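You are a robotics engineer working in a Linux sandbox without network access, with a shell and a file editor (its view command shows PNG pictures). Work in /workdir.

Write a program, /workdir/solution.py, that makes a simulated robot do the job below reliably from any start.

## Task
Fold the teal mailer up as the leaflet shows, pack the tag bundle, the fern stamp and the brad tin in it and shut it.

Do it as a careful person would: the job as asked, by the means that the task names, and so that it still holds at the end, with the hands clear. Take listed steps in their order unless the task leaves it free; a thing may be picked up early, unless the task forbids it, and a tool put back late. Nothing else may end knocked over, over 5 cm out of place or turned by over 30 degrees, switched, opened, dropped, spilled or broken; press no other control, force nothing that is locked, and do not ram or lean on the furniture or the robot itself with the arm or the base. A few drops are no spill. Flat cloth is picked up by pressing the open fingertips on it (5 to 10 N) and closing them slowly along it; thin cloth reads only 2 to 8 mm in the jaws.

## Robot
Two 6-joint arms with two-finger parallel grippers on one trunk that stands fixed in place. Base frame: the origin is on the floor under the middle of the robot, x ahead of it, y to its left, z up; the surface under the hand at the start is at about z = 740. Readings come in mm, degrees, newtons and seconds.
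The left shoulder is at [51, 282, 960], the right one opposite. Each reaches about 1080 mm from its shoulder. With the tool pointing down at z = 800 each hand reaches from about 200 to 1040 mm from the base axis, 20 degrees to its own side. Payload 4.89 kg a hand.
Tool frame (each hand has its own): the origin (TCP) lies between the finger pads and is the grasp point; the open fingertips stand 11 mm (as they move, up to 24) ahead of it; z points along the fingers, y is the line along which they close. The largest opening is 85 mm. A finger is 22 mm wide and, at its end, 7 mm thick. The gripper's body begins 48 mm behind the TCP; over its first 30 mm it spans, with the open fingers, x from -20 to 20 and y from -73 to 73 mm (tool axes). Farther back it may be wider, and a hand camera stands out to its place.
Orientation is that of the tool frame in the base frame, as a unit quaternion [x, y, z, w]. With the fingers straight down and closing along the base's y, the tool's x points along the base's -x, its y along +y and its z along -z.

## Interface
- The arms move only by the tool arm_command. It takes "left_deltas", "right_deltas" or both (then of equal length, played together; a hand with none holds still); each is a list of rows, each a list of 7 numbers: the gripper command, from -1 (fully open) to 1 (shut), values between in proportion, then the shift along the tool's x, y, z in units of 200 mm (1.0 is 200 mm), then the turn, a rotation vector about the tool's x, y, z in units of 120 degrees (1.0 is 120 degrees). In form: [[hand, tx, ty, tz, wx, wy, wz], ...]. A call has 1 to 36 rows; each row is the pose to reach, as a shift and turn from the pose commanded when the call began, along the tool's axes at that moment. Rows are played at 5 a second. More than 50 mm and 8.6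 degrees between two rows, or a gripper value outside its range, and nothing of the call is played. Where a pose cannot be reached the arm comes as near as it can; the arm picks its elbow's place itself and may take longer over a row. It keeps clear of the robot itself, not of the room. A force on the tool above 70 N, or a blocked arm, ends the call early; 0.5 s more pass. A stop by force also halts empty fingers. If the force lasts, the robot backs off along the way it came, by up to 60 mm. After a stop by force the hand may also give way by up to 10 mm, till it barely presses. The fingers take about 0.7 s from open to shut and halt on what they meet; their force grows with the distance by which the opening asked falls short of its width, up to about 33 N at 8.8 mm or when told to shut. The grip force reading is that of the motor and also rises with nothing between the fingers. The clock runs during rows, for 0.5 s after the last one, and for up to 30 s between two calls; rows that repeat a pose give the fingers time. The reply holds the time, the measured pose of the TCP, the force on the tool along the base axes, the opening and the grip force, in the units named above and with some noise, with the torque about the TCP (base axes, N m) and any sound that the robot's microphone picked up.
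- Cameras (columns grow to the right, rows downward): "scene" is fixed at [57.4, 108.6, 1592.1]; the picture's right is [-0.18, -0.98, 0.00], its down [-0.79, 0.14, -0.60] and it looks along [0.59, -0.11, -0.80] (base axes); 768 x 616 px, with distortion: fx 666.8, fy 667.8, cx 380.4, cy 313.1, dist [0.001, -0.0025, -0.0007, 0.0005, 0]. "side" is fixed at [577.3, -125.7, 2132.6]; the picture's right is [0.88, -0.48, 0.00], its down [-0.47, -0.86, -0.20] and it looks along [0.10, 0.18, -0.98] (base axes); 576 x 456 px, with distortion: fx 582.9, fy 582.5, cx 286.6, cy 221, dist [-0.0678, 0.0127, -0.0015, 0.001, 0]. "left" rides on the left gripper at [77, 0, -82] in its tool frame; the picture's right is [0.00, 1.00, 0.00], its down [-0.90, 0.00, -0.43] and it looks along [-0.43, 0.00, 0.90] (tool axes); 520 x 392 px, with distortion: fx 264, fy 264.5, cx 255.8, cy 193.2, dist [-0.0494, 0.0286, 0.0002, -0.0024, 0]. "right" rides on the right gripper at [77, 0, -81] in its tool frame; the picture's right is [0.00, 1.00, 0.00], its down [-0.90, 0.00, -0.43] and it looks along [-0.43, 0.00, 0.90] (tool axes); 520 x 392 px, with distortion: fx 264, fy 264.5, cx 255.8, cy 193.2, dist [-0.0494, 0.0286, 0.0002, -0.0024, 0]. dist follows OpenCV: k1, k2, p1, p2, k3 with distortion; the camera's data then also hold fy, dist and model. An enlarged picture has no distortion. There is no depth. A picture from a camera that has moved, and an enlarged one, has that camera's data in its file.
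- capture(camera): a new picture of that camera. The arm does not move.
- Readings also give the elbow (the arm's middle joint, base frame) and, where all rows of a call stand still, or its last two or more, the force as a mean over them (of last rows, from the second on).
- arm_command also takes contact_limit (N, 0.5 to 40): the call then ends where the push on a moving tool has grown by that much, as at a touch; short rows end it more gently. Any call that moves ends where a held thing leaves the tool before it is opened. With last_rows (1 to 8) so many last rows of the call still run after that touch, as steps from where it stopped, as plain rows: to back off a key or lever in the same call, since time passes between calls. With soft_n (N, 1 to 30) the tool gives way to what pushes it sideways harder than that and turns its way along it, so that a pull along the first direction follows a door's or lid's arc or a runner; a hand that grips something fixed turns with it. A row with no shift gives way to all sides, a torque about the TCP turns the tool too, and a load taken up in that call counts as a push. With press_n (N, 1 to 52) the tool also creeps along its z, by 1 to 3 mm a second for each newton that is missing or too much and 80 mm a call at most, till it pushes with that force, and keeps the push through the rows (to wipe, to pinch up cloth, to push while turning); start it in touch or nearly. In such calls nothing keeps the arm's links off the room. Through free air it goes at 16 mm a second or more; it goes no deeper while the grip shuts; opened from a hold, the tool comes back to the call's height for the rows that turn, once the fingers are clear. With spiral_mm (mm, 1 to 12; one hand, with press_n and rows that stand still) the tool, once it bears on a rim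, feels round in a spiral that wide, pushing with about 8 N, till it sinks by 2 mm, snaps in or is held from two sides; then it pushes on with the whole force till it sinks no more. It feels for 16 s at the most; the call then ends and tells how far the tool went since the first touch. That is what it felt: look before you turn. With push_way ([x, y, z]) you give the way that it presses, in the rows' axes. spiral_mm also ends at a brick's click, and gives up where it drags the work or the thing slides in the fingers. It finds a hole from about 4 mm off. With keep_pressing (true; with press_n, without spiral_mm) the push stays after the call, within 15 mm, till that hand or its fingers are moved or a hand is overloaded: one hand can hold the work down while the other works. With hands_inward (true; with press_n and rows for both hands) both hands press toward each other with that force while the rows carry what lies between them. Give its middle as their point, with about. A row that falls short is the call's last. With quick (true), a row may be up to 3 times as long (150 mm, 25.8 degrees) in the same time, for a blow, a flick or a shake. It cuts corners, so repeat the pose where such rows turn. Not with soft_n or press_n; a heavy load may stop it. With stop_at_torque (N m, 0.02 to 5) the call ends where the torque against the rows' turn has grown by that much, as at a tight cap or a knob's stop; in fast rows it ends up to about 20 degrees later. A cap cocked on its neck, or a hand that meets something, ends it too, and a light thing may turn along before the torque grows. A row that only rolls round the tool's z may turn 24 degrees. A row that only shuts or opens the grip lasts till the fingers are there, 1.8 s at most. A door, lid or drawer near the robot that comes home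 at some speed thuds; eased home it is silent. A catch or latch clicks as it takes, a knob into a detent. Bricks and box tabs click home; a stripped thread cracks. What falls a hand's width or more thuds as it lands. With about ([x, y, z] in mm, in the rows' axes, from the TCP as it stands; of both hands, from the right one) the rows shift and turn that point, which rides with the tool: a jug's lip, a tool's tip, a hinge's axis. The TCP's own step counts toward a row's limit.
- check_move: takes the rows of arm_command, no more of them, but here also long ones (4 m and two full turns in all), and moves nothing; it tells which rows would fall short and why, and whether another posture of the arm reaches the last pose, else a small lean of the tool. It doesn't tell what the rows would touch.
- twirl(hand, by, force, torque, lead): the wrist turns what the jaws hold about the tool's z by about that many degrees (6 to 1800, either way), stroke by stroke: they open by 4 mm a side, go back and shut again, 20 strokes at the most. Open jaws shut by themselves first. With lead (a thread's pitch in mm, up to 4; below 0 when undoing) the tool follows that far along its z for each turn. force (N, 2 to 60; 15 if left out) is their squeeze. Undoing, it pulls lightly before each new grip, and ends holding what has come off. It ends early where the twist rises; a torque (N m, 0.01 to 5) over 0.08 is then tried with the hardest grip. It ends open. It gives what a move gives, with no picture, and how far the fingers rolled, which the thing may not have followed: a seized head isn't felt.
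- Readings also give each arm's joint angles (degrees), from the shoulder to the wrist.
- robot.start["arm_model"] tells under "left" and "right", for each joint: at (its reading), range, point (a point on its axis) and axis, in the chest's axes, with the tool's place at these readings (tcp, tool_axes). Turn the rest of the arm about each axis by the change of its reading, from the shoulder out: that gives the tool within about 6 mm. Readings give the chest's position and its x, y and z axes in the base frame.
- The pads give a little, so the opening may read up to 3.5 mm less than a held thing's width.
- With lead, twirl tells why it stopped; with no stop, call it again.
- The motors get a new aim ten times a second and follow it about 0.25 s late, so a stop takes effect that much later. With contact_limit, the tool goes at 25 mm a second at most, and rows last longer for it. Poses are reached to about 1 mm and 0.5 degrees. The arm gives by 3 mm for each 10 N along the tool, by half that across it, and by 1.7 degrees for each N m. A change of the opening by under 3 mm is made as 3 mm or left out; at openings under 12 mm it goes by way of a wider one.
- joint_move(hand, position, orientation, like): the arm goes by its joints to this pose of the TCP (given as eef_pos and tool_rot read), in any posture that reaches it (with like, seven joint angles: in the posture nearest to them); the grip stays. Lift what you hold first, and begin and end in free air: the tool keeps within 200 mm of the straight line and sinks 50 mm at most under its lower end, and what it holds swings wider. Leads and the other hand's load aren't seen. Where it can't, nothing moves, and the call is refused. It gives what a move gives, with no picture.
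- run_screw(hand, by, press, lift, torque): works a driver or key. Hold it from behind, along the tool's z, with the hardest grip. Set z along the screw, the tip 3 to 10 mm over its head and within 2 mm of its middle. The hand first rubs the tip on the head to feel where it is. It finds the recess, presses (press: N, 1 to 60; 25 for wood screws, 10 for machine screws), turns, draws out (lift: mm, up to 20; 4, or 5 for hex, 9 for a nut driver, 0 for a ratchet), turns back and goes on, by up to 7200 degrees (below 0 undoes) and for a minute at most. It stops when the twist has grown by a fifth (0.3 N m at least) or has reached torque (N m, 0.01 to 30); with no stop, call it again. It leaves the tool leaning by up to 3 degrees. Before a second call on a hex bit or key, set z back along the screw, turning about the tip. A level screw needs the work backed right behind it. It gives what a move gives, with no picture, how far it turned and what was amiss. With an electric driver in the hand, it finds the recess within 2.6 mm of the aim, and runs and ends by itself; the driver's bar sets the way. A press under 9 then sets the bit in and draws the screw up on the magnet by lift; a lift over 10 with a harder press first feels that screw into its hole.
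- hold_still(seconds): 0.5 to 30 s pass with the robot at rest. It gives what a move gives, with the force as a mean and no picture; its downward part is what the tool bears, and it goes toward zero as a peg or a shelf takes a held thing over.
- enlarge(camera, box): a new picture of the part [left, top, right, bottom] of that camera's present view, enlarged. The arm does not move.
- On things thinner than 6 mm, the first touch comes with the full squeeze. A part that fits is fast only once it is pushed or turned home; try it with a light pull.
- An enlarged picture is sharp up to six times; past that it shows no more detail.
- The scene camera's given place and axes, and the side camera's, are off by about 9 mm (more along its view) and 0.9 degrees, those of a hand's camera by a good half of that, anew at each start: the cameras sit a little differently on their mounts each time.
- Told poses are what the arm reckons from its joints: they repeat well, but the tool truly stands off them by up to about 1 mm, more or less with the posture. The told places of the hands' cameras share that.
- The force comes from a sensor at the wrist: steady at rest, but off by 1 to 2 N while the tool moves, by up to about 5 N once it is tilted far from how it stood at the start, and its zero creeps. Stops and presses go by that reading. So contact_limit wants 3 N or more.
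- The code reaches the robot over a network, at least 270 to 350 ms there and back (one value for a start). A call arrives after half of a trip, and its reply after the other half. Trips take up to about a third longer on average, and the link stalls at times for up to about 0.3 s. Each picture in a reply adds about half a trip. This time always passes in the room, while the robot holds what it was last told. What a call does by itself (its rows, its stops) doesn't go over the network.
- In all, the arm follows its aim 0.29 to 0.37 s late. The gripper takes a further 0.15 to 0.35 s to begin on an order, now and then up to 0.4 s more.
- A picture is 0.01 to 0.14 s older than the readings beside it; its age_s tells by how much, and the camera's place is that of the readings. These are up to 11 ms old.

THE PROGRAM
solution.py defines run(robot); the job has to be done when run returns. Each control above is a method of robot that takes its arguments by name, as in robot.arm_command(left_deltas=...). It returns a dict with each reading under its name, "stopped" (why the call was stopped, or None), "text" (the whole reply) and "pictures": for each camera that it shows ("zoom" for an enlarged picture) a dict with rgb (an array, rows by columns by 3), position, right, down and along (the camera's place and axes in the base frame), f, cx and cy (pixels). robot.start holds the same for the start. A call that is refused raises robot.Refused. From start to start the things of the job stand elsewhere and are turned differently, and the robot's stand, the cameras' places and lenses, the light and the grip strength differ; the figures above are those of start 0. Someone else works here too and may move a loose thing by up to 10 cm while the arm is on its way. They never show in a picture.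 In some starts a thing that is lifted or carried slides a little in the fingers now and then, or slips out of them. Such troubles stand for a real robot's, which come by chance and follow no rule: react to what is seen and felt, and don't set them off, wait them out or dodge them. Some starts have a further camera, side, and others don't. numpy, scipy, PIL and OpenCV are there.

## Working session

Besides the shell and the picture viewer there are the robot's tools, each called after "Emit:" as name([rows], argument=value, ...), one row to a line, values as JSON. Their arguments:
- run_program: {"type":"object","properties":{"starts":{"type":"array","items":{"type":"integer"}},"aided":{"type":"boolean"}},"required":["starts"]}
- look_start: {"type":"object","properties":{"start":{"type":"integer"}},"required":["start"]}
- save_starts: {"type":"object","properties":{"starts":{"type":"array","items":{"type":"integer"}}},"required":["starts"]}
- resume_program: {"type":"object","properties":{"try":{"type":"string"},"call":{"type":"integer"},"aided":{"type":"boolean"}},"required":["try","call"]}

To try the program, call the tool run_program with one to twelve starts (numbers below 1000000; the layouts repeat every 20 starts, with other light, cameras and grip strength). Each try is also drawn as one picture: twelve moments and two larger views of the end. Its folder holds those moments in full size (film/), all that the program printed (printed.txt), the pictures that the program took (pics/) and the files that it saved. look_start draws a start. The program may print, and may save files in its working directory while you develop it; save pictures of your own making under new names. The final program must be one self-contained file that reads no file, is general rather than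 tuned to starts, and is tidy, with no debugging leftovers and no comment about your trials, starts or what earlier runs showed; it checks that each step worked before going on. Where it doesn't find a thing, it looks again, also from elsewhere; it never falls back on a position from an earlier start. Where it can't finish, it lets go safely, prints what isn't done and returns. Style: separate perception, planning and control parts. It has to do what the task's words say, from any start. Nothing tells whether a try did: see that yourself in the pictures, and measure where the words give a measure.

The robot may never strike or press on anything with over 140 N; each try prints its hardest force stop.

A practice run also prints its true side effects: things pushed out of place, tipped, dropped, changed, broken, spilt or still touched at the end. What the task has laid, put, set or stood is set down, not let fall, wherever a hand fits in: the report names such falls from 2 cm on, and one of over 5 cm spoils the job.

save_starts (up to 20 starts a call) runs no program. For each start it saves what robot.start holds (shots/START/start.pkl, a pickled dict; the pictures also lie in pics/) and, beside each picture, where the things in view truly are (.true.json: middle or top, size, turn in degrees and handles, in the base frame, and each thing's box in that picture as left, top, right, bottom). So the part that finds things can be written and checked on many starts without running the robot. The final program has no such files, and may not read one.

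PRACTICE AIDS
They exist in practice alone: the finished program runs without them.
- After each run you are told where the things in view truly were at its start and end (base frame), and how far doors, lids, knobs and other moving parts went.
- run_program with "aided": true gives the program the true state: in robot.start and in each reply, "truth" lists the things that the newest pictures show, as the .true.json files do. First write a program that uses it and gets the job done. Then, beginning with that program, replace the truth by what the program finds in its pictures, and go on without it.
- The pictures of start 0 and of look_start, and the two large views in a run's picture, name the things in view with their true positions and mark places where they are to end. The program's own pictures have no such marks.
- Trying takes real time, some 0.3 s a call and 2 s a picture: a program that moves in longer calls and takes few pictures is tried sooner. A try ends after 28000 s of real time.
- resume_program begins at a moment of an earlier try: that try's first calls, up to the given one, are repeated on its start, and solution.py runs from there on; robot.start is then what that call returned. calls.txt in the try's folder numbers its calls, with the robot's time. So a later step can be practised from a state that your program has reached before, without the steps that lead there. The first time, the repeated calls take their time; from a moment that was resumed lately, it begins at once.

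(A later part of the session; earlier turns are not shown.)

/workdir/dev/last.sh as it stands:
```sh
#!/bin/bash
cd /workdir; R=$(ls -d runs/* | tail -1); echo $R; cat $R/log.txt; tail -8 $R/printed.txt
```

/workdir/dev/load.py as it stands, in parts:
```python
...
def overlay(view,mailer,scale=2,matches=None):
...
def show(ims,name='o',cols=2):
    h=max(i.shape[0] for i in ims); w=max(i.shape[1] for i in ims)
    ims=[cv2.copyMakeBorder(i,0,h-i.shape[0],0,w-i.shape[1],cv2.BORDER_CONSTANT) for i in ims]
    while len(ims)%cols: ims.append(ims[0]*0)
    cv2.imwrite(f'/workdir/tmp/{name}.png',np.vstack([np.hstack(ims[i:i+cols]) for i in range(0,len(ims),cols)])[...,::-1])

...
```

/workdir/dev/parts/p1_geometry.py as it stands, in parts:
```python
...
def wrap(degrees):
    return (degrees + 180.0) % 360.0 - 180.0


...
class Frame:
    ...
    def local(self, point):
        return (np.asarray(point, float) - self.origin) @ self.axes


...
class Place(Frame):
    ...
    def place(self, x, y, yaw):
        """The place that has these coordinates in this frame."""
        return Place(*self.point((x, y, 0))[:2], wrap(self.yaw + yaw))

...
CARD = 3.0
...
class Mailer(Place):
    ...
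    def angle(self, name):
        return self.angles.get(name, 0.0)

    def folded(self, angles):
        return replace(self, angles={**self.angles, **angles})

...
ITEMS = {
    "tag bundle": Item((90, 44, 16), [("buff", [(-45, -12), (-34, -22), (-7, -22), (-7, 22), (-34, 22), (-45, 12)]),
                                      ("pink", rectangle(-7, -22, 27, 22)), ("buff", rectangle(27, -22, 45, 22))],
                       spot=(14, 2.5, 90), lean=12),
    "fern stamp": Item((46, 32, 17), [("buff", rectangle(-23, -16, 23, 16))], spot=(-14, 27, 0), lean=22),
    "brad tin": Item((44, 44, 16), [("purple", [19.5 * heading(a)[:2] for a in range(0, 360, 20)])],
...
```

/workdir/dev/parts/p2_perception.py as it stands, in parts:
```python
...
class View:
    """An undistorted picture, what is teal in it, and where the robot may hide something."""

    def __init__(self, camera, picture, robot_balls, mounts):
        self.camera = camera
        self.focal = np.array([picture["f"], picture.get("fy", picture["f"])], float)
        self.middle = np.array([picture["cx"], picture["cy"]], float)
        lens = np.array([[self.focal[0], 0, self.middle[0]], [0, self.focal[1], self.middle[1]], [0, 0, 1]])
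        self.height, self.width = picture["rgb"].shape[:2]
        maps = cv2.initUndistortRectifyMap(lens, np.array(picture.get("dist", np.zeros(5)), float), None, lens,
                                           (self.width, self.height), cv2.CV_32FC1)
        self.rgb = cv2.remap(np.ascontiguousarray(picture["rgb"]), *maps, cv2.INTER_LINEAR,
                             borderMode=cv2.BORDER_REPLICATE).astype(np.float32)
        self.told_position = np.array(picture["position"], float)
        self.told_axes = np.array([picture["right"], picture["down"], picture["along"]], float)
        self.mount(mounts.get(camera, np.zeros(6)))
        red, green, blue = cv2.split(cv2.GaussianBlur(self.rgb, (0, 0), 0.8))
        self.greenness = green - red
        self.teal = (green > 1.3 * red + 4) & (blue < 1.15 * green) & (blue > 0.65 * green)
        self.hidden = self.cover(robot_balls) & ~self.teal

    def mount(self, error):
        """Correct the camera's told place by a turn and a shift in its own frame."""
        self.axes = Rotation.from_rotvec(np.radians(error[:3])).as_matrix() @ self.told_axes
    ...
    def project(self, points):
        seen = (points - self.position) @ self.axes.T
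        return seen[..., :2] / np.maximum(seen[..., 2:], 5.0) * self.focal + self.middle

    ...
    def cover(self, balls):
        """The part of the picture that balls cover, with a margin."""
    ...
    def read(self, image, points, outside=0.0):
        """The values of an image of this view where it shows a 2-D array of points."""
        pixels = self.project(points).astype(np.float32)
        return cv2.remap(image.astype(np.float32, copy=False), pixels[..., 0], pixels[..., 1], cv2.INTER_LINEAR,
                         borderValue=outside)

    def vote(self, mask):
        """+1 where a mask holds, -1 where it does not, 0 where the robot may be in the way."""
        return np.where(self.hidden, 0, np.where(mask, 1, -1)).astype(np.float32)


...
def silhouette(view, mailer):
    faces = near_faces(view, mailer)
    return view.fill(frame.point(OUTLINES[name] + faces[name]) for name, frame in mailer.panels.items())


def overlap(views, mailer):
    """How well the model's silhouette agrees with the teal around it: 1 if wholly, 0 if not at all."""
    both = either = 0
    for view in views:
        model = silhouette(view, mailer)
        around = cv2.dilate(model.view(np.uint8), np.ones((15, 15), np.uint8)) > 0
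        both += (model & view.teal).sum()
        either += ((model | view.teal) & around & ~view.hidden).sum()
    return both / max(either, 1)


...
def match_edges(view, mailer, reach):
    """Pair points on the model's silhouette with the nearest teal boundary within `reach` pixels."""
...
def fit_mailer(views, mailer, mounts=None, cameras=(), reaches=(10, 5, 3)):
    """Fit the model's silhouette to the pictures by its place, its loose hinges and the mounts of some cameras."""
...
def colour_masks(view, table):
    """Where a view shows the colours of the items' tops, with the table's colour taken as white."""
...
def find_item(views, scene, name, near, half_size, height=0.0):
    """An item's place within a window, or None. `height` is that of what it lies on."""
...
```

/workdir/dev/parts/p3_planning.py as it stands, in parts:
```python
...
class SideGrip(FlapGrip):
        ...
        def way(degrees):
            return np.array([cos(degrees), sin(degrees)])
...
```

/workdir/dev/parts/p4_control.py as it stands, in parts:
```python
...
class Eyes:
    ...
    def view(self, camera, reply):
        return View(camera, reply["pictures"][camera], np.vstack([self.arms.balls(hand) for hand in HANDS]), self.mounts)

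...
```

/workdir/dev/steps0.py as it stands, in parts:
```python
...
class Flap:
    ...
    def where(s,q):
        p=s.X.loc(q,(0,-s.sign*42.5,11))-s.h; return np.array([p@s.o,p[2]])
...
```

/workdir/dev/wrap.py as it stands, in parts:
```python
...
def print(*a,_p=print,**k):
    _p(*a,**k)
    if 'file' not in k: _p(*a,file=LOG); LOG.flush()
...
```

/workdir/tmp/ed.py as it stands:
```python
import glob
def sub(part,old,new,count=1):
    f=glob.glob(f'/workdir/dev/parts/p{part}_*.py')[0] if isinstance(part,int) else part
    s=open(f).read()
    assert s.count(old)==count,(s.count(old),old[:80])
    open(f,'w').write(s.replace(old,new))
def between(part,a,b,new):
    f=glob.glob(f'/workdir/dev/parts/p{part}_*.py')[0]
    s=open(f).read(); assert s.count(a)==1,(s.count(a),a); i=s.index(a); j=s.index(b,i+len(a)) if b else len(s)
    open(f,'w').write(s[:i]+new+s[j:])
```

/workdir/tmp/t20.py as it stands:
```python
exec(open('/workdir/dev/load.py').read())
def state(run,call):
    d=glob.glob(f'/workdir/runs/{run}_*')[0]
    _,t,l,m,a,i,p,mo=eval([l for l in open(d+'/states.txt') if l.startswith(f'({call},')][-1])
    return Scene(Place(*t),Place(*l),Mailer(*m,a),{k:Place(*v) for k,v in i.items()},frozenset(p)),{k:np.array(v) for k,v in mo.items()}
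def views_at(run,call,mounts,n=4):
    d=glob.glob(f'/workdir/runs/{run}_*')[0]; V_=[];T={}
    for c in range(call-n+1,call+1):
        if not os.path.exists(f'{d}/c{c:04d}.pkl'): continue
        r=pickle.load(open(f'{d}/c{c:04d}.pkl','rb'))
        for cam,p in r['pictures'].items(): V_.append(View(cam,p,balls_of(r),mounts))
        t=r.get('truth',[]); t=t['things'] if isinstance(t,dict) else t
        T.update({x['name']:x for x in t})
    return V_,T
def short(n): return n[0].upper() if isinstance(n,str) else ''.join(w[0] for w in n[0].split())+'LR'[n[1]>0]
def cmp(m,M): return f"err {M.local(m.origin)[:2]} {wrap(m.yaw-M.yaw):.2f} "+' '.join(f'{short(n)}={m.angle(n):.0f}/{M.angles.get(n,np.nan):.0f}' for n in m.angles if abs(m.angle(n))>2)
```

```bash
cd /workdir; dev/last.sh | grep -v "left the tool" | cut -c1-200; cat tmp/plan_*.txt
```

```text
runs/050_start13
raise the back wall and roll a side wall in [left slack 28] #222 real=0
   aim moved=0.5 ov=0.96 #229 t=717 err [-0.7 -0.6] -0.3 
   aim moved=0.7 ov=0.95 #235 t=724 err [-1.  -0.4] -0.3 
   aim moved=1.8 ov=0.96 #258 t=774 err [-0.2  0.6] -0.6 F=91/90 B=89/88 feL=87/88 beL=89/90 feR=86/88 beR=89/89
   aim moved=1.4 ov=0.96 #276 t=806 err [-0.4  0.7] -0.6 F=91/90 B=89/89 feL=87/88 beL=89/90 feR=86/88 beR=89/89 oR=33/34 tR=4/5 iR=6/5
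   #294 heard: click
  inspect ov=0.91 #307 t=874 err [-0.1 -0.1] 0.0 F=91/90 B=90/90 feL=87/87 beL=89/89 feR=86/89 beR=89/90 oR=90/90 tR=90/88 iR=90/91
slide to [-136.   -90.5  -17.3] [left slack 30] #307 real=167
   aim moved=1.7 ov=0.93 #313 t=895 err [0.2 1.1] 0.3 
  inspect ov=0.91 #324 t=922 err [-0.1 -0.6] -0.1 F=91/90 B=90/90 feL=87/86 beL=89/89 feR=86/90 beR=89/90 oR=90/90 tR=90/88 iR=90/91
roll the left side wall in [left slack 29] #324 real=199
   aim moved=1.5 ov=0.93 #331 t=940 err [0.9 0.2] -0.2 
   aim moved=1.0 ov=0.92 #337 t=947 err [-0.   0.2] -0.1 F=91/90 B=90/90 feL=87/86 beL=89/89 feR=86/90 beR=89/90 oR=90/90 tR=90/88 iR=90/92
   aim moved=0.6 ov=0.90 #355 t=978 err [0.2 0.1] 0.0 F=91/90 B=90/90 feL=87/87 beL=89/89 oL=33/35 tL=4/2 iL=6/6 feR=86/90 beR=89/90 oR=90/90 tR=90/88 iR=90/92
   #373 heard: click
  inspect ov=0.92 #385 t=1038 err [-0.2 -0.3] -0.0 F=91/90 B=90/89 feL=87/89 beL=89/89 oL=90/90 tL=90/88 iL=90/91 feR=86/90 beR=89/89 oR=90/90 tR=90/88 iR=90/92
pack the tag bundle [right slack 30] #385 real=300
      .386 r [312.5 112.9  99.5] o62.4 F[ 0.5 -0.4  0.6] oF[-0.6  0.6  1.2] box[0.2 0.3]0.0 F=90.0 B=89.1 feL=89.4 beL=89.4 oL=89.6 tL=88.3 iL=91.1 feR=89.5 beR=89.4 oR=89.6 tR=87.7 iR=91.7 [314.1 112
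      .387 l [-169.3   -8.4  386.1] o85.3 F[0.3 0.8 0.6] oF[ 0.5 -0.4  0.8] box[0.2 0.3]0.0  [314.1 112.2   8. ] -90 0
      .388 l [-172.9   -0.1  419. ] o85.3 F[-0.7  0.5  0.6] oF[ 0.7 -0.5  0.7] box[0.2 0.3]0.0  [314.1 112.2   8. ] -90 0
      .390 r [314.2 113.3  39.1] o62.4 F[1. 0. 1.] oF[-0.7  0.5  0.7] box[0.2 0.3]0.0  [314.1 112.2   8. ] -90 0
      .391 r [314.1 113.3   8.4] o62.4 F[ 0.9 -0.4  1.1] oF[-0.6  0.5  0.7] box[0.2 0.3]0.0  [314.1 112.2   8. ] -90 0
      .392 r [314.1 114.    5.1] o44.0 F[ 0.5 -0.6  1.6] oF[-0.7  0.4  0.8] box[0.2 0.3]0.0  [314.1 112.2   8. ] -90 0
      .393 r [314.1 113.6  94.7] o44.0 F[ 0.8 -0.3  0.4] oF[-1.   0.5  0.9] box[0.2 0.3]0.0  [314.1 112.2  97. ] -90 0
      .394 r [13.1  2.8 98.3] o44.0 F[ 1.1 -0.5  0.4] oF[0.2 0.2 1.4] box[0.2 0.3]0.0  [ 12.6   0.8 101. ] -90 0
   aim moved=0.2 ov=0.75 #398 t=1074 err [-0.2 -0.1] 0.0 
      .399 r [14.3  2.5 88.8] o44.0 F[ 0.3 -0.9  0.9] oF[0.1 0.3 1.3] box[0.2 0.1]-0.0  [14.   1.1 92. ] -90 0
      .400 r [14.4  2.9  9.2] o44.0 F[ 0.9 -0.5  4. ] oF[-0.3  0.1  1.5] box[0.3 0.3]-0.0  [14.   1.1 11. ] -90 0
      .401 r [14.5  2.5  9. ] o52.9 F[ 0.6 -0.4  1.2] oF[ 0.2 -0.1  1.6] box[0.3 0.3]-0.0  [14.   1.1 11. ] -90 0
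      .402 r [14.5  2.1 99.8] o52.9 F[ 0.8 -0.5  0.4] oF[-0.1  0.2  1.5] box[0.3 0.3]-0.0  [14.   1.1 11. ] -90 0
      .403 r [-21.7   2.6  94. ] o0.0 F[ 1.  -0.2  0.6] oF[ 0.1 -0.2  1.3] box[0.3 0.3]-0.0  [14.   1.1 11. ] -90 0
      .404 r [-21.6   2.9   8.5] o0.0 F[ 0.9 -0.7  1.6] oF[ 0.1 -0.3  1.2] box[0.3 0.3]-0.0  [14.   1.1 11. ] -90 0
      .405 r [14.   2.1  9.1] o0.0 F[-0.1 -0.5  1.3] oF[ 0.2 -0.3  1.1] box[0.8 0.5]-0.0  [48.4  2.5 11. ] -86 0
      .406 r [ 8.4  2.2 94.2] o0.0 F[ 0.7 -0.4  0.3] oF[0.  0.  1.3] box[0.8 0.5]-0.0  [48.4  2.5 11. ] -86 0
      .407 r [  8.2  -6.8 183.2] o0.0 F[ 0.9 -0.2  0.8] oF[ 0.1 -0.5  1.5] box[0.8 0.5]-0.0  [48.4  2.5 11. ] -86 0
      .408 l [-150.5   -9.7  377.9] o85.3 F[-0.6  0.9  1.8] oF[ 0.8 -0.3  0.8] box[0.8 0.5]-0.0  [48.4  2.5 11. ] -86 0
      .409 l [-134.9  -23.   347.2] o85.3 F[-0.1  0.2  1.7] oF[ 0.8 -0.6  0.9] box[0.8 0.5]-0.0  [48.4  2.5 11. ] -86 0
      .410 r [135.2 -24.1 347.9] o85.3 F[ 1.2 -1.8 -0.6] oF[-0.5  0.4  1.4] box[0.8 0.5]-0.0  [48.4  2.5 11. ] -86 0
  inspect ov=0.82 #414 t=1117 err [-0.3 -0.3] -0.1 F=91/90 B=90/89 feL=87/89 beL=89/89 oL=90/90 tL=90/88 iL=90/91 feR=86/90 beR=89/89 oR=90/90 tR=90/88 iR=90/92
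   packed [(array([47.6,  2. , 11. ]), -86, 0)]
pack the fern stamp [right slack 30] #414 real=344
      .415 r [249.1 -60.8  99.5] o64.5 F[ 1.2 -1.3  0. ] oF[-0.3 -0.1  1.7] box[0.3 0.3]0.1  [249.  -59.3   8. ] 89 0
      .416 l [-155.5   -7.4  386.2] o85.3 F[ 0.3 -0.3  1. ] oF[ 1.1 -1.3 -0.2] box[0.3 0.3]0.1  [249.  -59.3   8. ] 89 0
      .417 l [-172.3   -0.4  418.7] o85.3 F[0.  0.2 1.1] oF[ 1.2 -1.1 -0.5] box[0.3 0.3]0.1  [249.  -59.3   8. ] 89 0
      .419 r [252.  -59.7  41.4] o64.5 F[ 1.4 -1.4  0.2] oF[-0.6  0.2  1. ] box[0.3 0.3]0.1  [249.  -59.3   8. ] 89 0
      .420 r [252.  -59.6  11.1] o64.5 F[ 1.2 -1.5  0.3] oF[-0.3  0.   1.1] box[0.3 0.3]0.1  [249.  -59.3   8. ] 89 0
      .421 r [250.6 -59.7   7.7] o45.9 F[ 1.2 -1.5  0.5] oF[-0.4 -0.4  0.9] box[0.3 0.3]0.1  [249.  -59.3   9. ] 90 0
      .422 r [250.2 -59.6  97.6] o45.9 F[ 1.1 -1.3 -0.8] oF[-0.4 -0.   1.3] box[0.3 0.3]0.1  [248.1 -58.8  99. ] 90 0
      .423 r [-14.   26.9 100.5] o45.9 F[ 0.8 -1.3  0.9] oF[0.1 0.  1.4] box[0.3 0.3]0.1  [-13.9  28.5 101. ] -0 0
   aim moved=0.4 ov=0.81 #427 t=1159 err [-0.4 -0.6] -0.0 
      .428 r [-13.8  27.1  90.2] o45.9 F[ 0.2 -1.2  1.1] oF[ 0.2 -0.2  1.4] box[0.4 0.6]0.0  [-13.8  28.8  91. ] -0 0
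   #429 STOP stopped in row 17 (right hand): the force on the tool changed by as much as was asked; the commanded pose now 
      .429 r [-13.7  26.9  10.7] o45.9 F[ 0.2 -1.1  2. ] oF[ 0.3 -0.4  1.2] box[0.2 0.6]0.0  [-13.8  28.8  12. ] -0 0
      .430 r [-13.6  26.3  12.2] o54.8 F[ 0.2 -1.   1.5] oF[-0.  -0.1  1.4] box[0.4 0.6]0.0  [-13.8  28.8  11. ] -0 0
      .431 r [-14.8  25.8 101.1] o54.8 F[ 0.2 -1.1  0.7] oF[-0.4 -0.2  1.4] box[0.4 0.6]0.0  [-13.8  28.8  11. ] -0 0
      .432 r [-14.7  25.7 190.9] o54.8 F[-0.1 -1.   0.5] oF[-0.6 -0.3  0.8] box[0.4 0.6]0.0  [-13.8  28.8  11. ] -0 0
      .433 l [-150.4  -11.1  378.6] o85.3 F[-0.1  0.4  1.7] oF[ 0.3 -1.2  0.4] box[0.4 0.6]0.0  [-13.8  28.8  11. ] -0 0
      .434 l [-134.   -23.7  347.8] o85.3 F[-0.5 -0.3  0.8] oF[ 0.1 -0.9  0.6] box[0.4 0.6]0.0  [-13.8  28.8  11. ] -0 0
      .435 r [133.8 -24.1 348. ] o84.8 F[ 1.1 -1.4 -0.6] oF[-0.6 -0.3  0.2] box[0.4 0.6]0.0  [-13.8  28.8  11. ] -0 0
  inspect ov=0.77 #439 t=1194 err [-0.2 -0.3] -0.1 F=91/90 B=90/89 feL=87/89 beL=89/89 oL=90/90 tL=90/88 iL=90/91 feR=86/90 beR=89/89 oR=90/90 tR=90/88 iR=90/92
   packed [(array([49. ,  2.4, 11. ]), -86, 0), (array([-14.2,  28.3,  11. ]), 0, 0)]
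pack the brad tin [right slack 30] #439 real=383
      .440 r [362.1 -13.9  95.9] o62.1 F[ 0.1 -0.2  1.6] oF[-0.6  0.3  0.6] box[0.2 0.3]0.1  [363.  -14.5   8. ] 136 0
      .441 l [-155.3   -7.7  386.1] o85.3 F[-0.5 -0.6  0.7] oF[-0.1 -0.6  1.5] box[0.2 0.3]0.1  [363.  -14.5   8. ] 136 0
      .442 l [-172.8   -0.8  419.1] o85.3 F[-0.2  0.3  0.7] oF[-0.1 -0.5  1.5] box[0.2 0.3]0.1  [363.  -14.5   8. ] 136 0
      .444 r [362.8 -16.2  36.7] o62.1 F[ 0.8 -0.9  1.4] oF[-0.4 -0.   0.6] box[0.2 0.3]0.1  [363.  -14.5   8. ] 136 0
      .445 r [362.6 -16.2   6.9] o62.1 F[ 0.5 -0.6  1.8] oF[-0.4  0.4  0.6] box[0.2 0.3]0.1  [363.  -14.5   8. ] 136 0
      .446 r [362.4 -16.1   4. ] o43.5 F[ 0.7 -0.4  2.9] oF[-0.4  0.3  0.3] box[0.2 0.3]0.1  [362.1 -14.    8. ] 136 0
      .447 r [362.5 -15.6  93.6] o43.5 F[ 0.5 -0.4  0.4] oF[-0.6 -0.1  0.4] box[0.2 0.3]0.1  [362.1 -14.   98. ] 136 0
      .448 r [-14.2 -17.   95. ] o43.5 F[ 0.7 -0.8  1.2] oF[-0.1 -0.   0.5] box[0.2 0.3]0.1  [-14.1 -15.3  99. ] 118 1
   aim moved=0.3 ov=0.73 #452 t=1229 err [-0.2 -0.2] -0.2 
      .453 r [-14.3 -17.3  86.8] o43.5 F[ 0.4 -0.2  1.3] oF[-0.2  0.2  0.5] box[0.2 0.2]0.2  [-14.1 -15.4  91. ] 118 0
   #454 STOP stopped in row 17 (right hand): the force on the tool changed by as much as was asked; the commanded pose now 
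      .454 r [-14.1 -17.3   7. ] o43.5 F[ 0.4 -0.1  2.4] oF[-0.   0.1  0.4] box[0.2 0.2]0.2  [-14.1 -15.4  11. ] 118 0
      .455 r [-14.1 -17.3   8.4] o52.4 F[ 0.7 -0.6  2. ] oF[-0.1 -0.2  0.8] box[0.2 0.2]0.2  [-14.1 -15.4  11. ] 118 0
      .456 r [-14.5 -16.8  97.9] o52.4 F[ 0.1 -0.3  0.6] oF[-0.2  0.2  0.9] box[0.2 0.2]0.2  [-14.1 -15.4  11. ] 118 0
      .457 r [-14.2 -17.2 187.6] o52.4 F[ 0.6 -0.8  0.5] oF[-0.1  0.   0.6] box[0.2 0.2]0.2  [-14.1 -15.4  11. ] 118 0
      .458 l [-150.1  -10.2  378.5] o85.3 F[-0.4 -0.   1. ] oF[ 0.4 -0.5  0.7] box[0.2 0.2]0.2  [-14.1 -15.4  11. ] 118 0
      .459 l [-134.5  -23.2  347.3] o85.3 F[-0.8  0.3  1.4] oF[ 0.4 -0.7  0.7] box[0.2 0.2]0.2  [-14.1 -15.4  11. ] 118 0
      .460 r [134.1 -23.3 348.4] o85.3 F[ 1.3 -1.7 -0.6] oF[0.2 0.2 1.2] box[0.2 0.2]0.2  [-14.1 -15.4  11. ] 118 0
  inspect ov=0.73 #464 t=1262 err [-0.2 -0.1] -0.0 F=91/90 B=90/89 feL=87/89 beL=89/89 oL=90/90 tL=90/88 iL=90/91 feR=86/90 beR=89/89 oR=90/90 tR=90/88 iR=90/92
   packed [(array([49. ,  2.4, 11. ]), -86, 0), (array([-14.2,  28.3,  11. ]), 0, 0), (array([-14.3, -15.6,  11. ]), 118, 0)]
bend the right wing in [right slack 30] #464 real=419
   aim moved=0.7 ov=0.81 #470 t=1278 err [-0.3  0.1] -0.3 
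   aim moved=1.5 ov=0.85 #476 t=1285 err [0.4 0.6] -0.3 
  inspect ov=0.70 #490 t=1318 err [ 0.1 -1.1] 0.2 F=91/90 B=90/90 feL=87/90 beL=89/90 oL=90/90 tL=90/88 iL=90/91 feR=86/90 beR=89/89 wR=52/52 oR=90/90 tR=90/88 iR=90/92
bend the left wing in [left slack 30] #490 real=457
   aim moved=2.4 ov=0.79 #496 t=1335 err [-0.   0.5] -0.2 
   aim moved=14.7 ov=0.83 #502 t=1342 err [0.4 0.1] 0.0 
  inspect ov=0.72 #518 t=1384 err [-0.  0.] 0.1 F=91/90 B=90/90 feL=87/90 beL=89/90 wL=51/51 oL=90/90 tL=90/88 iL=90/91 feR=86/90 beR=89/90 wR=52/52 oR=90/90 tR=90/88 iR=90/92
crease the right wing [right slack 30] #518 real=503
   aim moved=1.8 ov=0.83 #524 t=1402 err [0.3 0.7] -0.4 
   aim moved=14.2 ov=0.86 #530 t=1409 err [ 0.1 -0.4] 0.0 
  inspect ov=0.72 #549 t=1450 err [-0.7 -0.6] 0.2 F=91/90 B=90/90 feL=87/90 beL=89/90 wL=51/52 oL=90/90 tL=90/88 iL=90/91 feR=86/90 beR=89/90 wR=95/99 oR=90/90 tR=90/87 iR=90/92
crease the left wing [left slack 30] #549 real=553
   aim moved=0.6 ov=0.81 #556 t=1476 err [-0.6 -0. ] 0.2 
   aim moved=1.1 ov=0.85 #562 t=1483 err [-0.1  0.1] 0.1 
  inspect ov=0.73 #581 t=1532 err [-0.1 -0.1] -0.1 F=91/90 B=90/90 feL=87/90 beL=89/90 wL=95/98 oL=90/90 tL=90/88 iL=90/92 feR=86/90 beR=89/90 wR=95/99 oR=90/90 tR=90/88 iR=90/92
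bend the tuck flap [right slack 30] #581 real=606
   aim moved=0.9 ov=0.78 #587 t=1549 err [0.4 0.1] 0.1 
   aim moved=2.3 ov=0.82 #593 t=1556 err [1.2 0.1] -0.5 
  inspect ov=0.67 #607 t=1592 err [-0.3  0.2] -0.2 F=91/90 B=90/90 T=40/41 feL=87/89 beL=89/90 wL=95/98 oL=90/90 tL=90/88 iL=90/92 feR=86/90 beR=89/90 wR=95/99 oR=90/90 tR=90/88 iR=90/92
shut the lid [left slack 30] #607 real=648
      .608 l [-15.2  69.5 257.5] o70.5 F[-0.7  0.2  0.1] oF[ 1.7 -1.3  0. ] box[ 0.3 -0.2]0.2 B=90.0 L=1.4 T=40.6 wL=97.7 wR=98.9
      .609 r [142.2 -22.3 119.7] o35.9 F[ 1.5 -1.1  0.8] oF[-0.1  0.3  0.2] box[ 0.3 -0.2]0.2 
   aim moved=0.6 ov=0.80 #613 t=1609 err [-0.5  0.2] -0.0 
      .614 r [ 91.3 -22.6  72.2] o35.9 F[ 1.6 -1.2  1.1] oF[-0.1  0.3  0.2] box[ 0.5 -0.2]0.0 
      .615 r [ 92.  -21.9  67.9] o37.5 F[ 0.9 -5.5 24.4] oF[-0.5  0.3  0.9] box[ 0.5 -0.2]0.0 
   aim moved=1.2 ov=0.84 #619 t=1616 err [0.1 0.2] 0.1 F=91/90 B=90/90 T=40/41 feL=87/89 beL=89/90 wL=95/98 oL=90/90 tL=90/88 iL=90/92 feR=86/90 beR=89/90 wR=95/99 oR=90/90 tR=90/88 iR=90/92
      .620 l [-14.9  67.3 206.4] o70.5 F[-0.3  0.5  0.7] oF[ 1.  -4.7 24.3] box[-0.  0.]-0.1 
      .621 l [-14.7  61.1 201.4] o70.5 F[-0.4  0.4  1.4] oF[ 1.  -4.4 24.1] box[-0.  0.]-0.1 
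      .622 l [-14.7  19.8 180.4] o70.5 F[-0.2  0.7  1.8] oF[ 0.7 -3.9 24.1] box[-0.  0.]0.1 B=91.1 L=15.6 T=54.6
      .623 l [-14.8   3.1 157.9] o70.5 F[-1.2  0.8  2.7] oF[ 0.7 -3.6 23.9] box[-0.  0.]0.1 L=24.4 T=68.1
      .624 l [-14.9 -18.  139.9] o45.1 F[-1.5  0.5  4.5] oF[ 0.6 -3.3 23.9] box[-0.  0.]0.1 L=31.9 T=77.2
      .625 l [-14.6 -16.  126. ] o48.9 F[-0.2 -1.2  3.8] oF[ 0.6 -3.2 23.1] box[-0.  0.]0.1 L=35.9 T=89.7
      .626 l [-14.4 -11.5 112.9] o49.1 F[ 0.6 -1.3  5.3] oF[ 1.1 -2.5 23.8] box[0.1 0.2]0.1 L=40.2 T=105.0
      .627 l [-14.5 -10.9 104.9] o46.4 F[ 1.1 -1.9  4. ] oF[ 1.2 -2.9 22.9] box[0.1 0.4]0.1 L=45.3 T=114.2
      .628 l [-14.8 -14.1  98.3] o46.7 F[ 1.  -1.6  3.5] oF[ 1.3 -2.5 22.6] box[0.1 0.4]0.1 L=50.8
      .629 l [-14.5 -16.9  91.6] o47.2 F[-0.1 -0.4  5.1] oF[ 1.5 -2.6 23.5] box[0.1 0.4]0.1 L=56.5
      .630 l [-14.6 -19.5  85.7] o47.5 F[-0.1 -0.9  5.8] oF[ 1.3 -2.4 23.2] box[0.1 0.4]0.1 L=61.8 T=112.4
      .631 l [-14.7 -25.4  83.8] o58.9 F[0.7 0.2 5.5] oF[ 1.8 -2.8 22.5] box[0.1 0.4]0.1 L=63.7 T=106.5
      .632 l [-14.8 -32.8  83.5] o73.2 F[-1.   3.3  3.4] oF[ 2.  -2.5 23.2] box[0.1 0.4]0.1 F=89.1
      .633 l [-15.1 -39.7  85.1] o85.3 F[0.3 4.2 3.1] oF[ 2.4 -3.5 24. ] box[0.1 0.2]0.3 L=65.4
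      .634 l [-15.  -46.5  86.4] o85.3 F[0.3 3.3 2.5] oF[ 2.5 -3.6 23.9] box[-0.  0.]0.3 L=70.4 T=104.0
      .635 l [-14.6 -52.8  81.1] o85.3 F[-0.6  2.4  2. ] oF[ 2.5 -3.5 24. ] box[-0.  0.]0.3 L=77.2 T=100.3
      .636 l [-14.9 -57.   77.8] o85.6 F[0.2 5.9 6.5] oF[ 2.2 -3.9 23.7] box[-0.2 -0.4]0.8 L=80.1 T=98.3
      .637 l [-14.8 -60.6  76.8] o85.6 F[-3.3  7.5 15.6] oF[ 2.6 -4.7 24.2] box[-0.5 -1.5]1.7 
      .638 l [-14.8 -60.5  75.7] o85.6 F[-3.6  6.8 22.4] oF[ 2.8 -4.6 24. ] box[-0.5 -1.5]1.7 wR=100.8
      .639 l [-14.8 -59.5  74.7] o86.1 F[-4.7  7.9 24.4] oF[ 2.8 -4.6 24. ] box[-0.5 -1.5]1.7 L=81.1 wR=102.3
      .640 l [-14.4 -64.8 108.4] o85.3 F[-0.4  1.   0.2] oF[ 1.9 -4.3 24. ] box[-0.5 -1.5]1.9 wR=103.8
      .641 l [-14.4 -66.  198.4] o85.3 F[0.4 0.1 0.2] oF[ 2.2 -3.7 23.9] box[-1.7 -2.5]2.6 
      .642 r [ 90.1 -23.4 109.4] o35.9 F[ 1.  -0.7  0.4] oF[-0.1  0.4 -0.6] box[-1.7 -2.5]2.6 
      .643 r [ 90.9 -22.1 157.5] o35.9 F[ 1.3 -0.7  0. ] oF[-0.4  0.2 -0.3] box[-1.7 -2.5]2.6 
      .644 l [-133.7  -23.4  342.9] o85.3 F[1.  0.3 0.9] oF[ 1.3 -1.1  0.4] box[-1.7 -2.5]2.6 
      .645 r [135.2 -24.1 342.6] o85.3 F[ 1.  -1.1  0.8] oF[0.9 0.2 0.6] box[-2.  -4.6]3.2 
  inspect ov=0.83 #649 t=1677 err [-0.  -0.9] -0.3 F=91/89 B=90/91 L=88/81 T=88/98 feL=87/89 beL=89/90 wL=95/98 oL=90/90 tL=90/88 iL=90/92 feR=86/90 beR=89/90 wR=95/103 oR=90/90 tR=90/88 iR=90/92
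DONE
DONE
0 FW+r FE+r FE-l BE-l [168,214,2] BE+r BW+l [247,132,-24] SW-l P+r P+r P+r W+r W-l WC+r WC-l T+r S+r 24 s
1 FW+r FE+r FE-l BE+r BE-l [236,227,-5] BW+l [322,194,-11] SW-l P+r P+r P+r W+r W-l WC+r WC-l T+r S+r 20 s
2 FW+r FE+r FE-r BE-l [259,119,-9] BE+r BW+l SW-l P+r P+r(17) P+r W+r W-l WC+r WC-l T+r S+r 27 s
3 FW+r FE-l BE-l FE+r [289,136,22] BE+r BW+l SW-l P+r P+r P+r W+r W-l WC+r WC-l T-l S-l 17 s
4 BE+r [200,212,11] FW-l FE+r BE-l FE-l BW+l [280,196,14] SW-l P+r P+r P+r W+r W-l WC+r WC-l [287,177,42] T+r S+r 59 s
10 BE-l [237,154,-5] FW-l FE+r FE-l BE+r BW+l [247,132,-24] SW-l P+r P+r(14) P+r W+r W-l WC+r WC-l T+r S+r 47 s
11 FW+r FE+r FE-r BE+r BE-r BW+l [334,226,15] SW-l P+r(13) P+r P+r W-l [326,177,-18] W+r WC+r WC-l T+r S+r 21 s
12 FW+r FE+r BE-l [259,168,-5] FE-l BE+r BW+l [299,175,-17] SW-l P+r P+r P+r W+r W-l WC+r WC-l T+r S-l 42 s
13 BE+r [260,147,19] FW+r FE+r FE-r BE-l BW+l [271,154,-10] SW-l P+r P+r P+r W+r W-l WC+r WC-l T+r S+r 39 s
14 FW+r FE+r BE+r FE-l [218,168,-1] BE-l BW+l [231,142,-33] SW-l P+r P+r P+r W+r W-l WC+r WC-l T+r S+r 12 s
15 FW+r BE+l BE-r FE-r [220,197,39] FE+r BW-l [212,213,-3] SW+r P+r(18) P+r P+r W-l W+r WC-l [210,209,-27] WC+r T+r S-l 35 s
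16 BE-l [226,137,-22] FW-l FE+r FE-l BE+r BW+l [247,132,-24] SW-l P+r P+r P+r W+r W-l WC+r WC-l T+r S+r 50 s
17 FW+r FE+r FE-l BE-l [177,187,-2] BE+r BW+l [231,142,-33] SW-l P+r P+r P+r W+r W-l WC+r WC-l T+r S+r 19 s
18 BE+r [272,153,3] FW+r FE+r FE-r BE-l BW+l [301,175,-23] SW-l P+r P+r P+r W+r W-l WC+r WC-l T+r S+r 42 s
19 FW+r FE+r FE-l BE-l [236,192,-1] BE+r BW+l [268,223,-13] SW-l P+r P+r(12) P+r W+r W-l WC+r WC-l [246,185,-10] T-l S-l 21 s
5 FW+r FE+r FE-r BE-r [238,165,62] BE+l [240,223,54] BW-l [150,276,-33] SW+r P+r P+r P+r W+r W-l WC+r [142,202,-39] WC-l T+r S-l 37 s
6 FW-l FE+r FE-l BE+r BE-l BW+l [213,153,-48] SW-l P+r P+r P+r W+r W-l WC+r WC-l T+r S+r 10 s
7 BE+r [228,167,24] FW-l FE+r BE-l FE-r BW+l [283,184,18] SW-l P+r P+r P+r W+r W-l WC+r WC-l T-l S+r 50 s
8 FW+r FE+r FE-r BE-l [196,146,-1] BE+r BW+l [271,154,-10] SW-l P+r P+r P+r W+r W-l WC+r WC-l T-l S-l 28 s
9 FW+r FE+r FE-r BE-l [267,178,-5] BE+r BW+l SW-l P+r P+r P+l W+r W-l WC+r WC-l T+r S-l 18 s
```

```bash
cd /workdir; cat > tmp/t21.py <<'E'
exec(open('/workdir/tmp/t20.py').read())
ims=[]
for c in (607,649):
    sc,mo=state('050',c); vs,T=views_at('050',c,mo)
    print([round(overlap([v],sc.mailer),2) for v in vs])
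    for v in vs[:2]:
        im=overlay(v,sc.mailer,1.2,match_edges(v,sc.mailer,3)); t=cv2.resize(v.teal.astype(np.uint8)*255,im.shape[1::-1])
        ims+=[im] if c==649 else [im,np.dstack([t]*3)]
show(ims,cols=2)
E
python3 tmp/t21.py
```

```text
[np.float64(0.67), np.float64(0.58), np.float64(0.71), np.float64(0.83)]
[np.float64(0.86), np.float64(0.79), np.float64(0.84), np.float64(0.83)]
```

View /workdir/tmp/o.png

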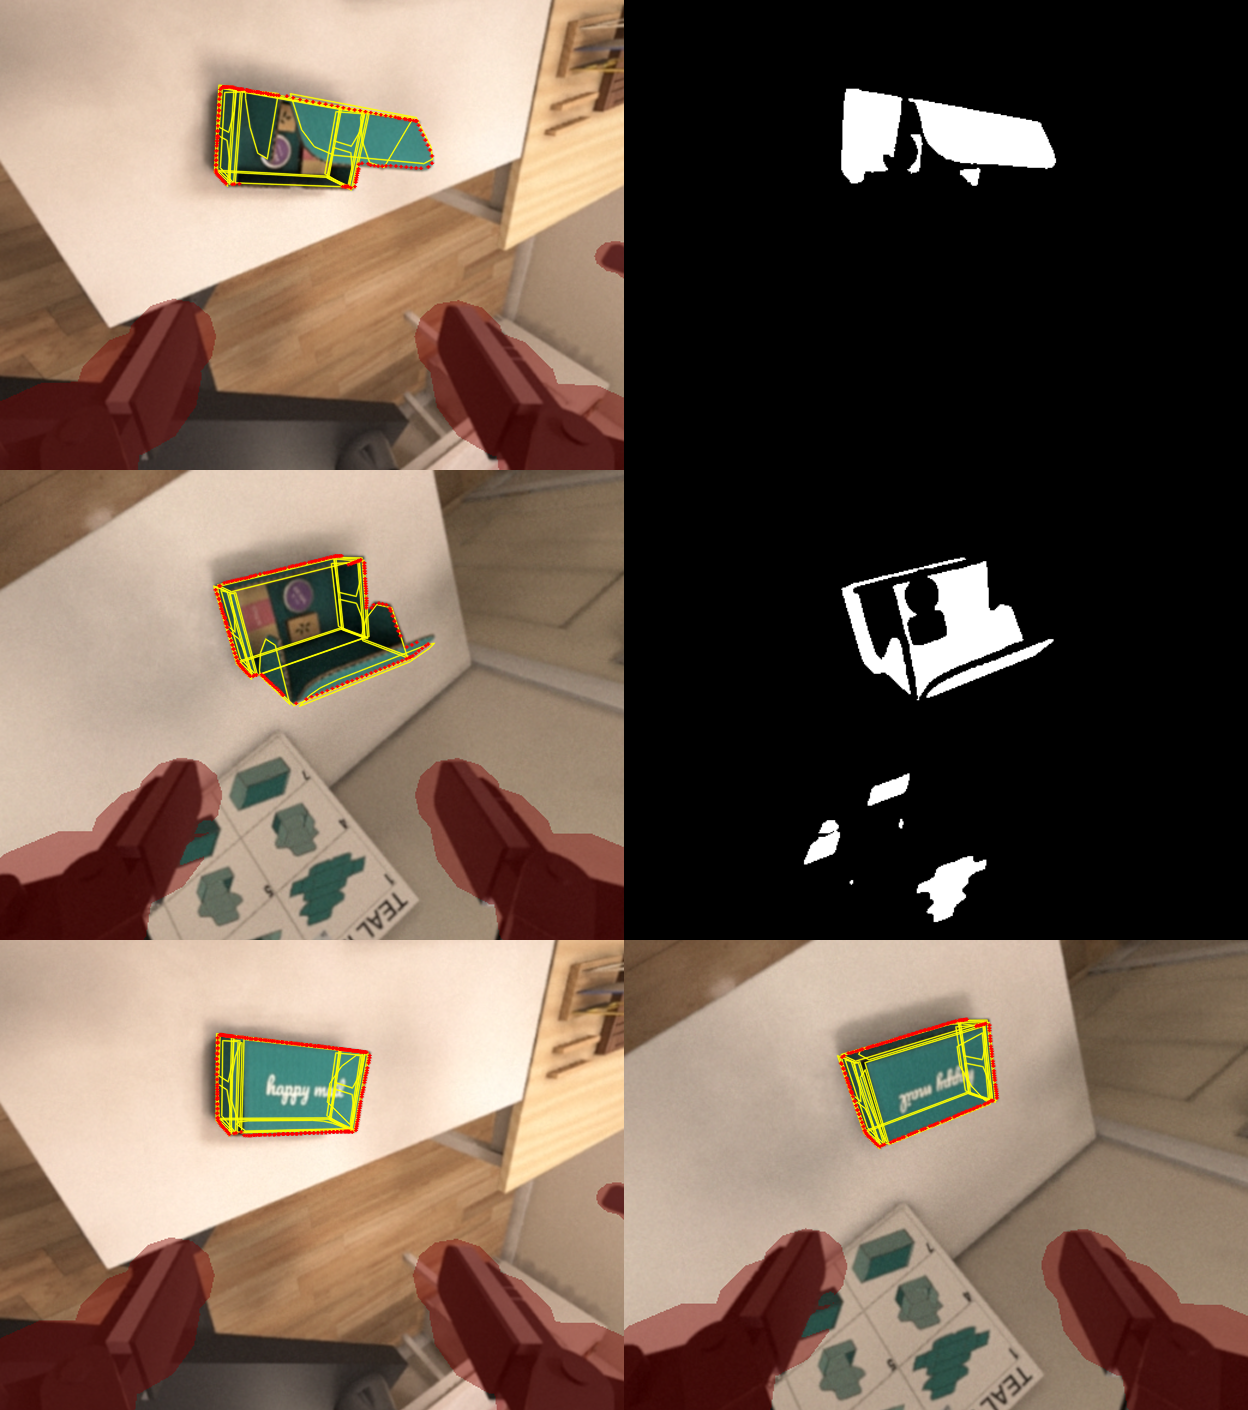

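```bash
cd /workdir; python3 - <<'E'
import sys; sys.path.insert(0,'tmp')
from ed import *
sub(2,'''        self.hidden = self.cover(robot_balls) & ~self.teal
''','''        self.hidden = self.cover(robot_balls) & ~self.teal
        card = self.teal | (green < 0.22 * np.median(green))
        self.enclosed = ndimage.binary_fill_holes(ndimage.binary_closing(card, iterations=2)) & ~self.teal
''')
sub(2,'''    """An undistorted picture, what is teal in it, and where the robot may hide something."""''','''    """An undistorted picture, with masks: what is teal, what the robot may hide, and what teal or shade encloses."""''')
sub(2,'''    def vote(self, mask):
        """+1 where a mask holds, -1 where it does not, 0 where the robot may be in the way."""
        return np.where(self.hidden, 0, np.where(mask, 1, -1)).astype(np.float32)
''','''    def vote(self, mask):
        """+1 where a mask holds, -1 where it does not, 0 where that cannot be told."""
        return np.where(mask & ~self.hidden, 1, np.where(self.hidden | self.enclosed, 0, -1)).astype(np.float32)
''')
sub(2,"around & ~view.hidden).sum()","around & ~(view.hidden | view.enclosed)).sum()")
E
cat > tmp/t21.py <<'E'
exec(open('/workdir/tmp/t20.py').read())
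ims=[]
for c in (414,439,464,607,649):
    sc,mo=state('050',c); vs,T=views_at('050',c,mo); m=sc.mailer
    print(c,[round(float(overlap([v],m)),2) for v in vs])
    for n in sc.packed if c<600 else []:
      for sub in ([vs[0]],[vs[1]],vs[:2],vs):
        p=find_item(sub,sc,n,m.place(*ITEMS[n].spot),40,CARD)
        print('  ',n,len(sub),p and (m.local(p.origin)[:2]-m.local(T[n]['centre'])[:2],round(wrap(p.yaw-T[n]['yaw']))))
    if c==464:
        for v in vs:
            k=colour_masks(v,sc.table); a=np.dstack([k['pink'],k['buff'],k['purple']])*255
            px=v.project(m.origin).astype(int); sl=np.s_[max(0,px[1]-70):px[1]+70,max(0,px[0]-90):px[0]+90]
            ims+=[cv2.resize(x[sl].astype(np.uint8),None,fx=2,fy=2) for x in (v.rgb,a)]
    if c==649:
        votes=[v.vote(v.teal) for v in vs]
        for L in (70,75,80,85,88,91):
            f=fit_mailer(vs,m.folded({'lid':L,'tuck':90}))
            print(L,round(f.angle('lid'),1),round(f.angle('back'),1),[int(vo[silhouette(v,f)].sum()) for v,vo in zip(vs,votes)],[int(vo[silhouette(v,m.folded({'lid':L}))].sum()) for v,vo in zip(vs,votes)])
show(ims,cols=4)
E
python3 tmp/t21.py
```

```text
414 [0.88, 0.8, 0.89, 0.88]
   tag bundle 1 (array([-0.17,  1.32]), 0)
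   tag bundle 1 (array([-2.88, -0.66]), 1)
   tag bundle 2 (array([-1.75,  0.45]), 1)
   tag bundle 4 (array([-1.52,  0.89]), 1)
439 [0.85, 0.79, 0.88, 0.88]
   tag bundle 1 (array([  1.75, -17.04]), 179)
   tag bundle 1 (array([-2.33, -0.9 ]), -1)
   tag bundle 2 (array([-0.75, -0.02]), 0)
   tag bundle 4 (array([  0.85, -17.7 ]), 179)
   fern stamp 1 (array([ 0.94, -0.89]), 179)
   fern stamp 1 (array([-1.09, -2.65]), -180)
   fern stamp 2 (array([ 0.71, -1.33]), 178)
   fern stamp 4 (array([ 0.71, -1.33]), 179)
464 [0.83, 0.72, 0.83, 0.86]
   tag bundle 1 (array([  1.98, -17.54]), 179)
   tag bundle 1 (array([-2.53, -1.16]), -1)
   tag bundle 2 (array([-0.95, -0.29]), 0)
   tag bundle 4 (array([-0.72,  0.16]), 0)
   brad tin 1 (array([ 0.78, -1.35]), -118)
   brad tin 1 (array([-0.78, -1.11]), -118)
   brad tin 2 (array([-1.46, -1.32]), -118)
   brad tin 4 (array([-0.99,  0.69]), -118)
   fern stamp 1 (array([ 0.72, -1.18]), 179)
   fern stamp 1 (array([-0.2 , -2.96]), -179)
   fern stamp 2 (array([ 0.49, -1.62]), -180)
   fern stamp 4 (array([ 0.49, -1.62]), -180)
607 [0.72, 0.58, 0.88, 0.85]
649 [0.94, 0.89, 0.93, 0.84]
70 72.6 90.2 [7274, 6485, 9850, 1234] [6966, 5966, 9768, 1147]
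75 76.7 90.3 [7370, 6563, 9866, 1245] [7356, 6142, 9796, 1192]
80 79.7 90.5 [7423, 6624, 9885, 1255] [7461, 6344, 9802, 1214]
85 82.7 90.6 [7474, 6632, 9836, 1258] [7535, 6506, 9809, 1245]
88 85.0 90.5 [7490, 6610, 9824, 1254] [7496, 6599, 9808, 1259]
91 87.1 90.5 [7484, 6607, 9818, 1258] [7429, 6608, 9813, 1259]
```

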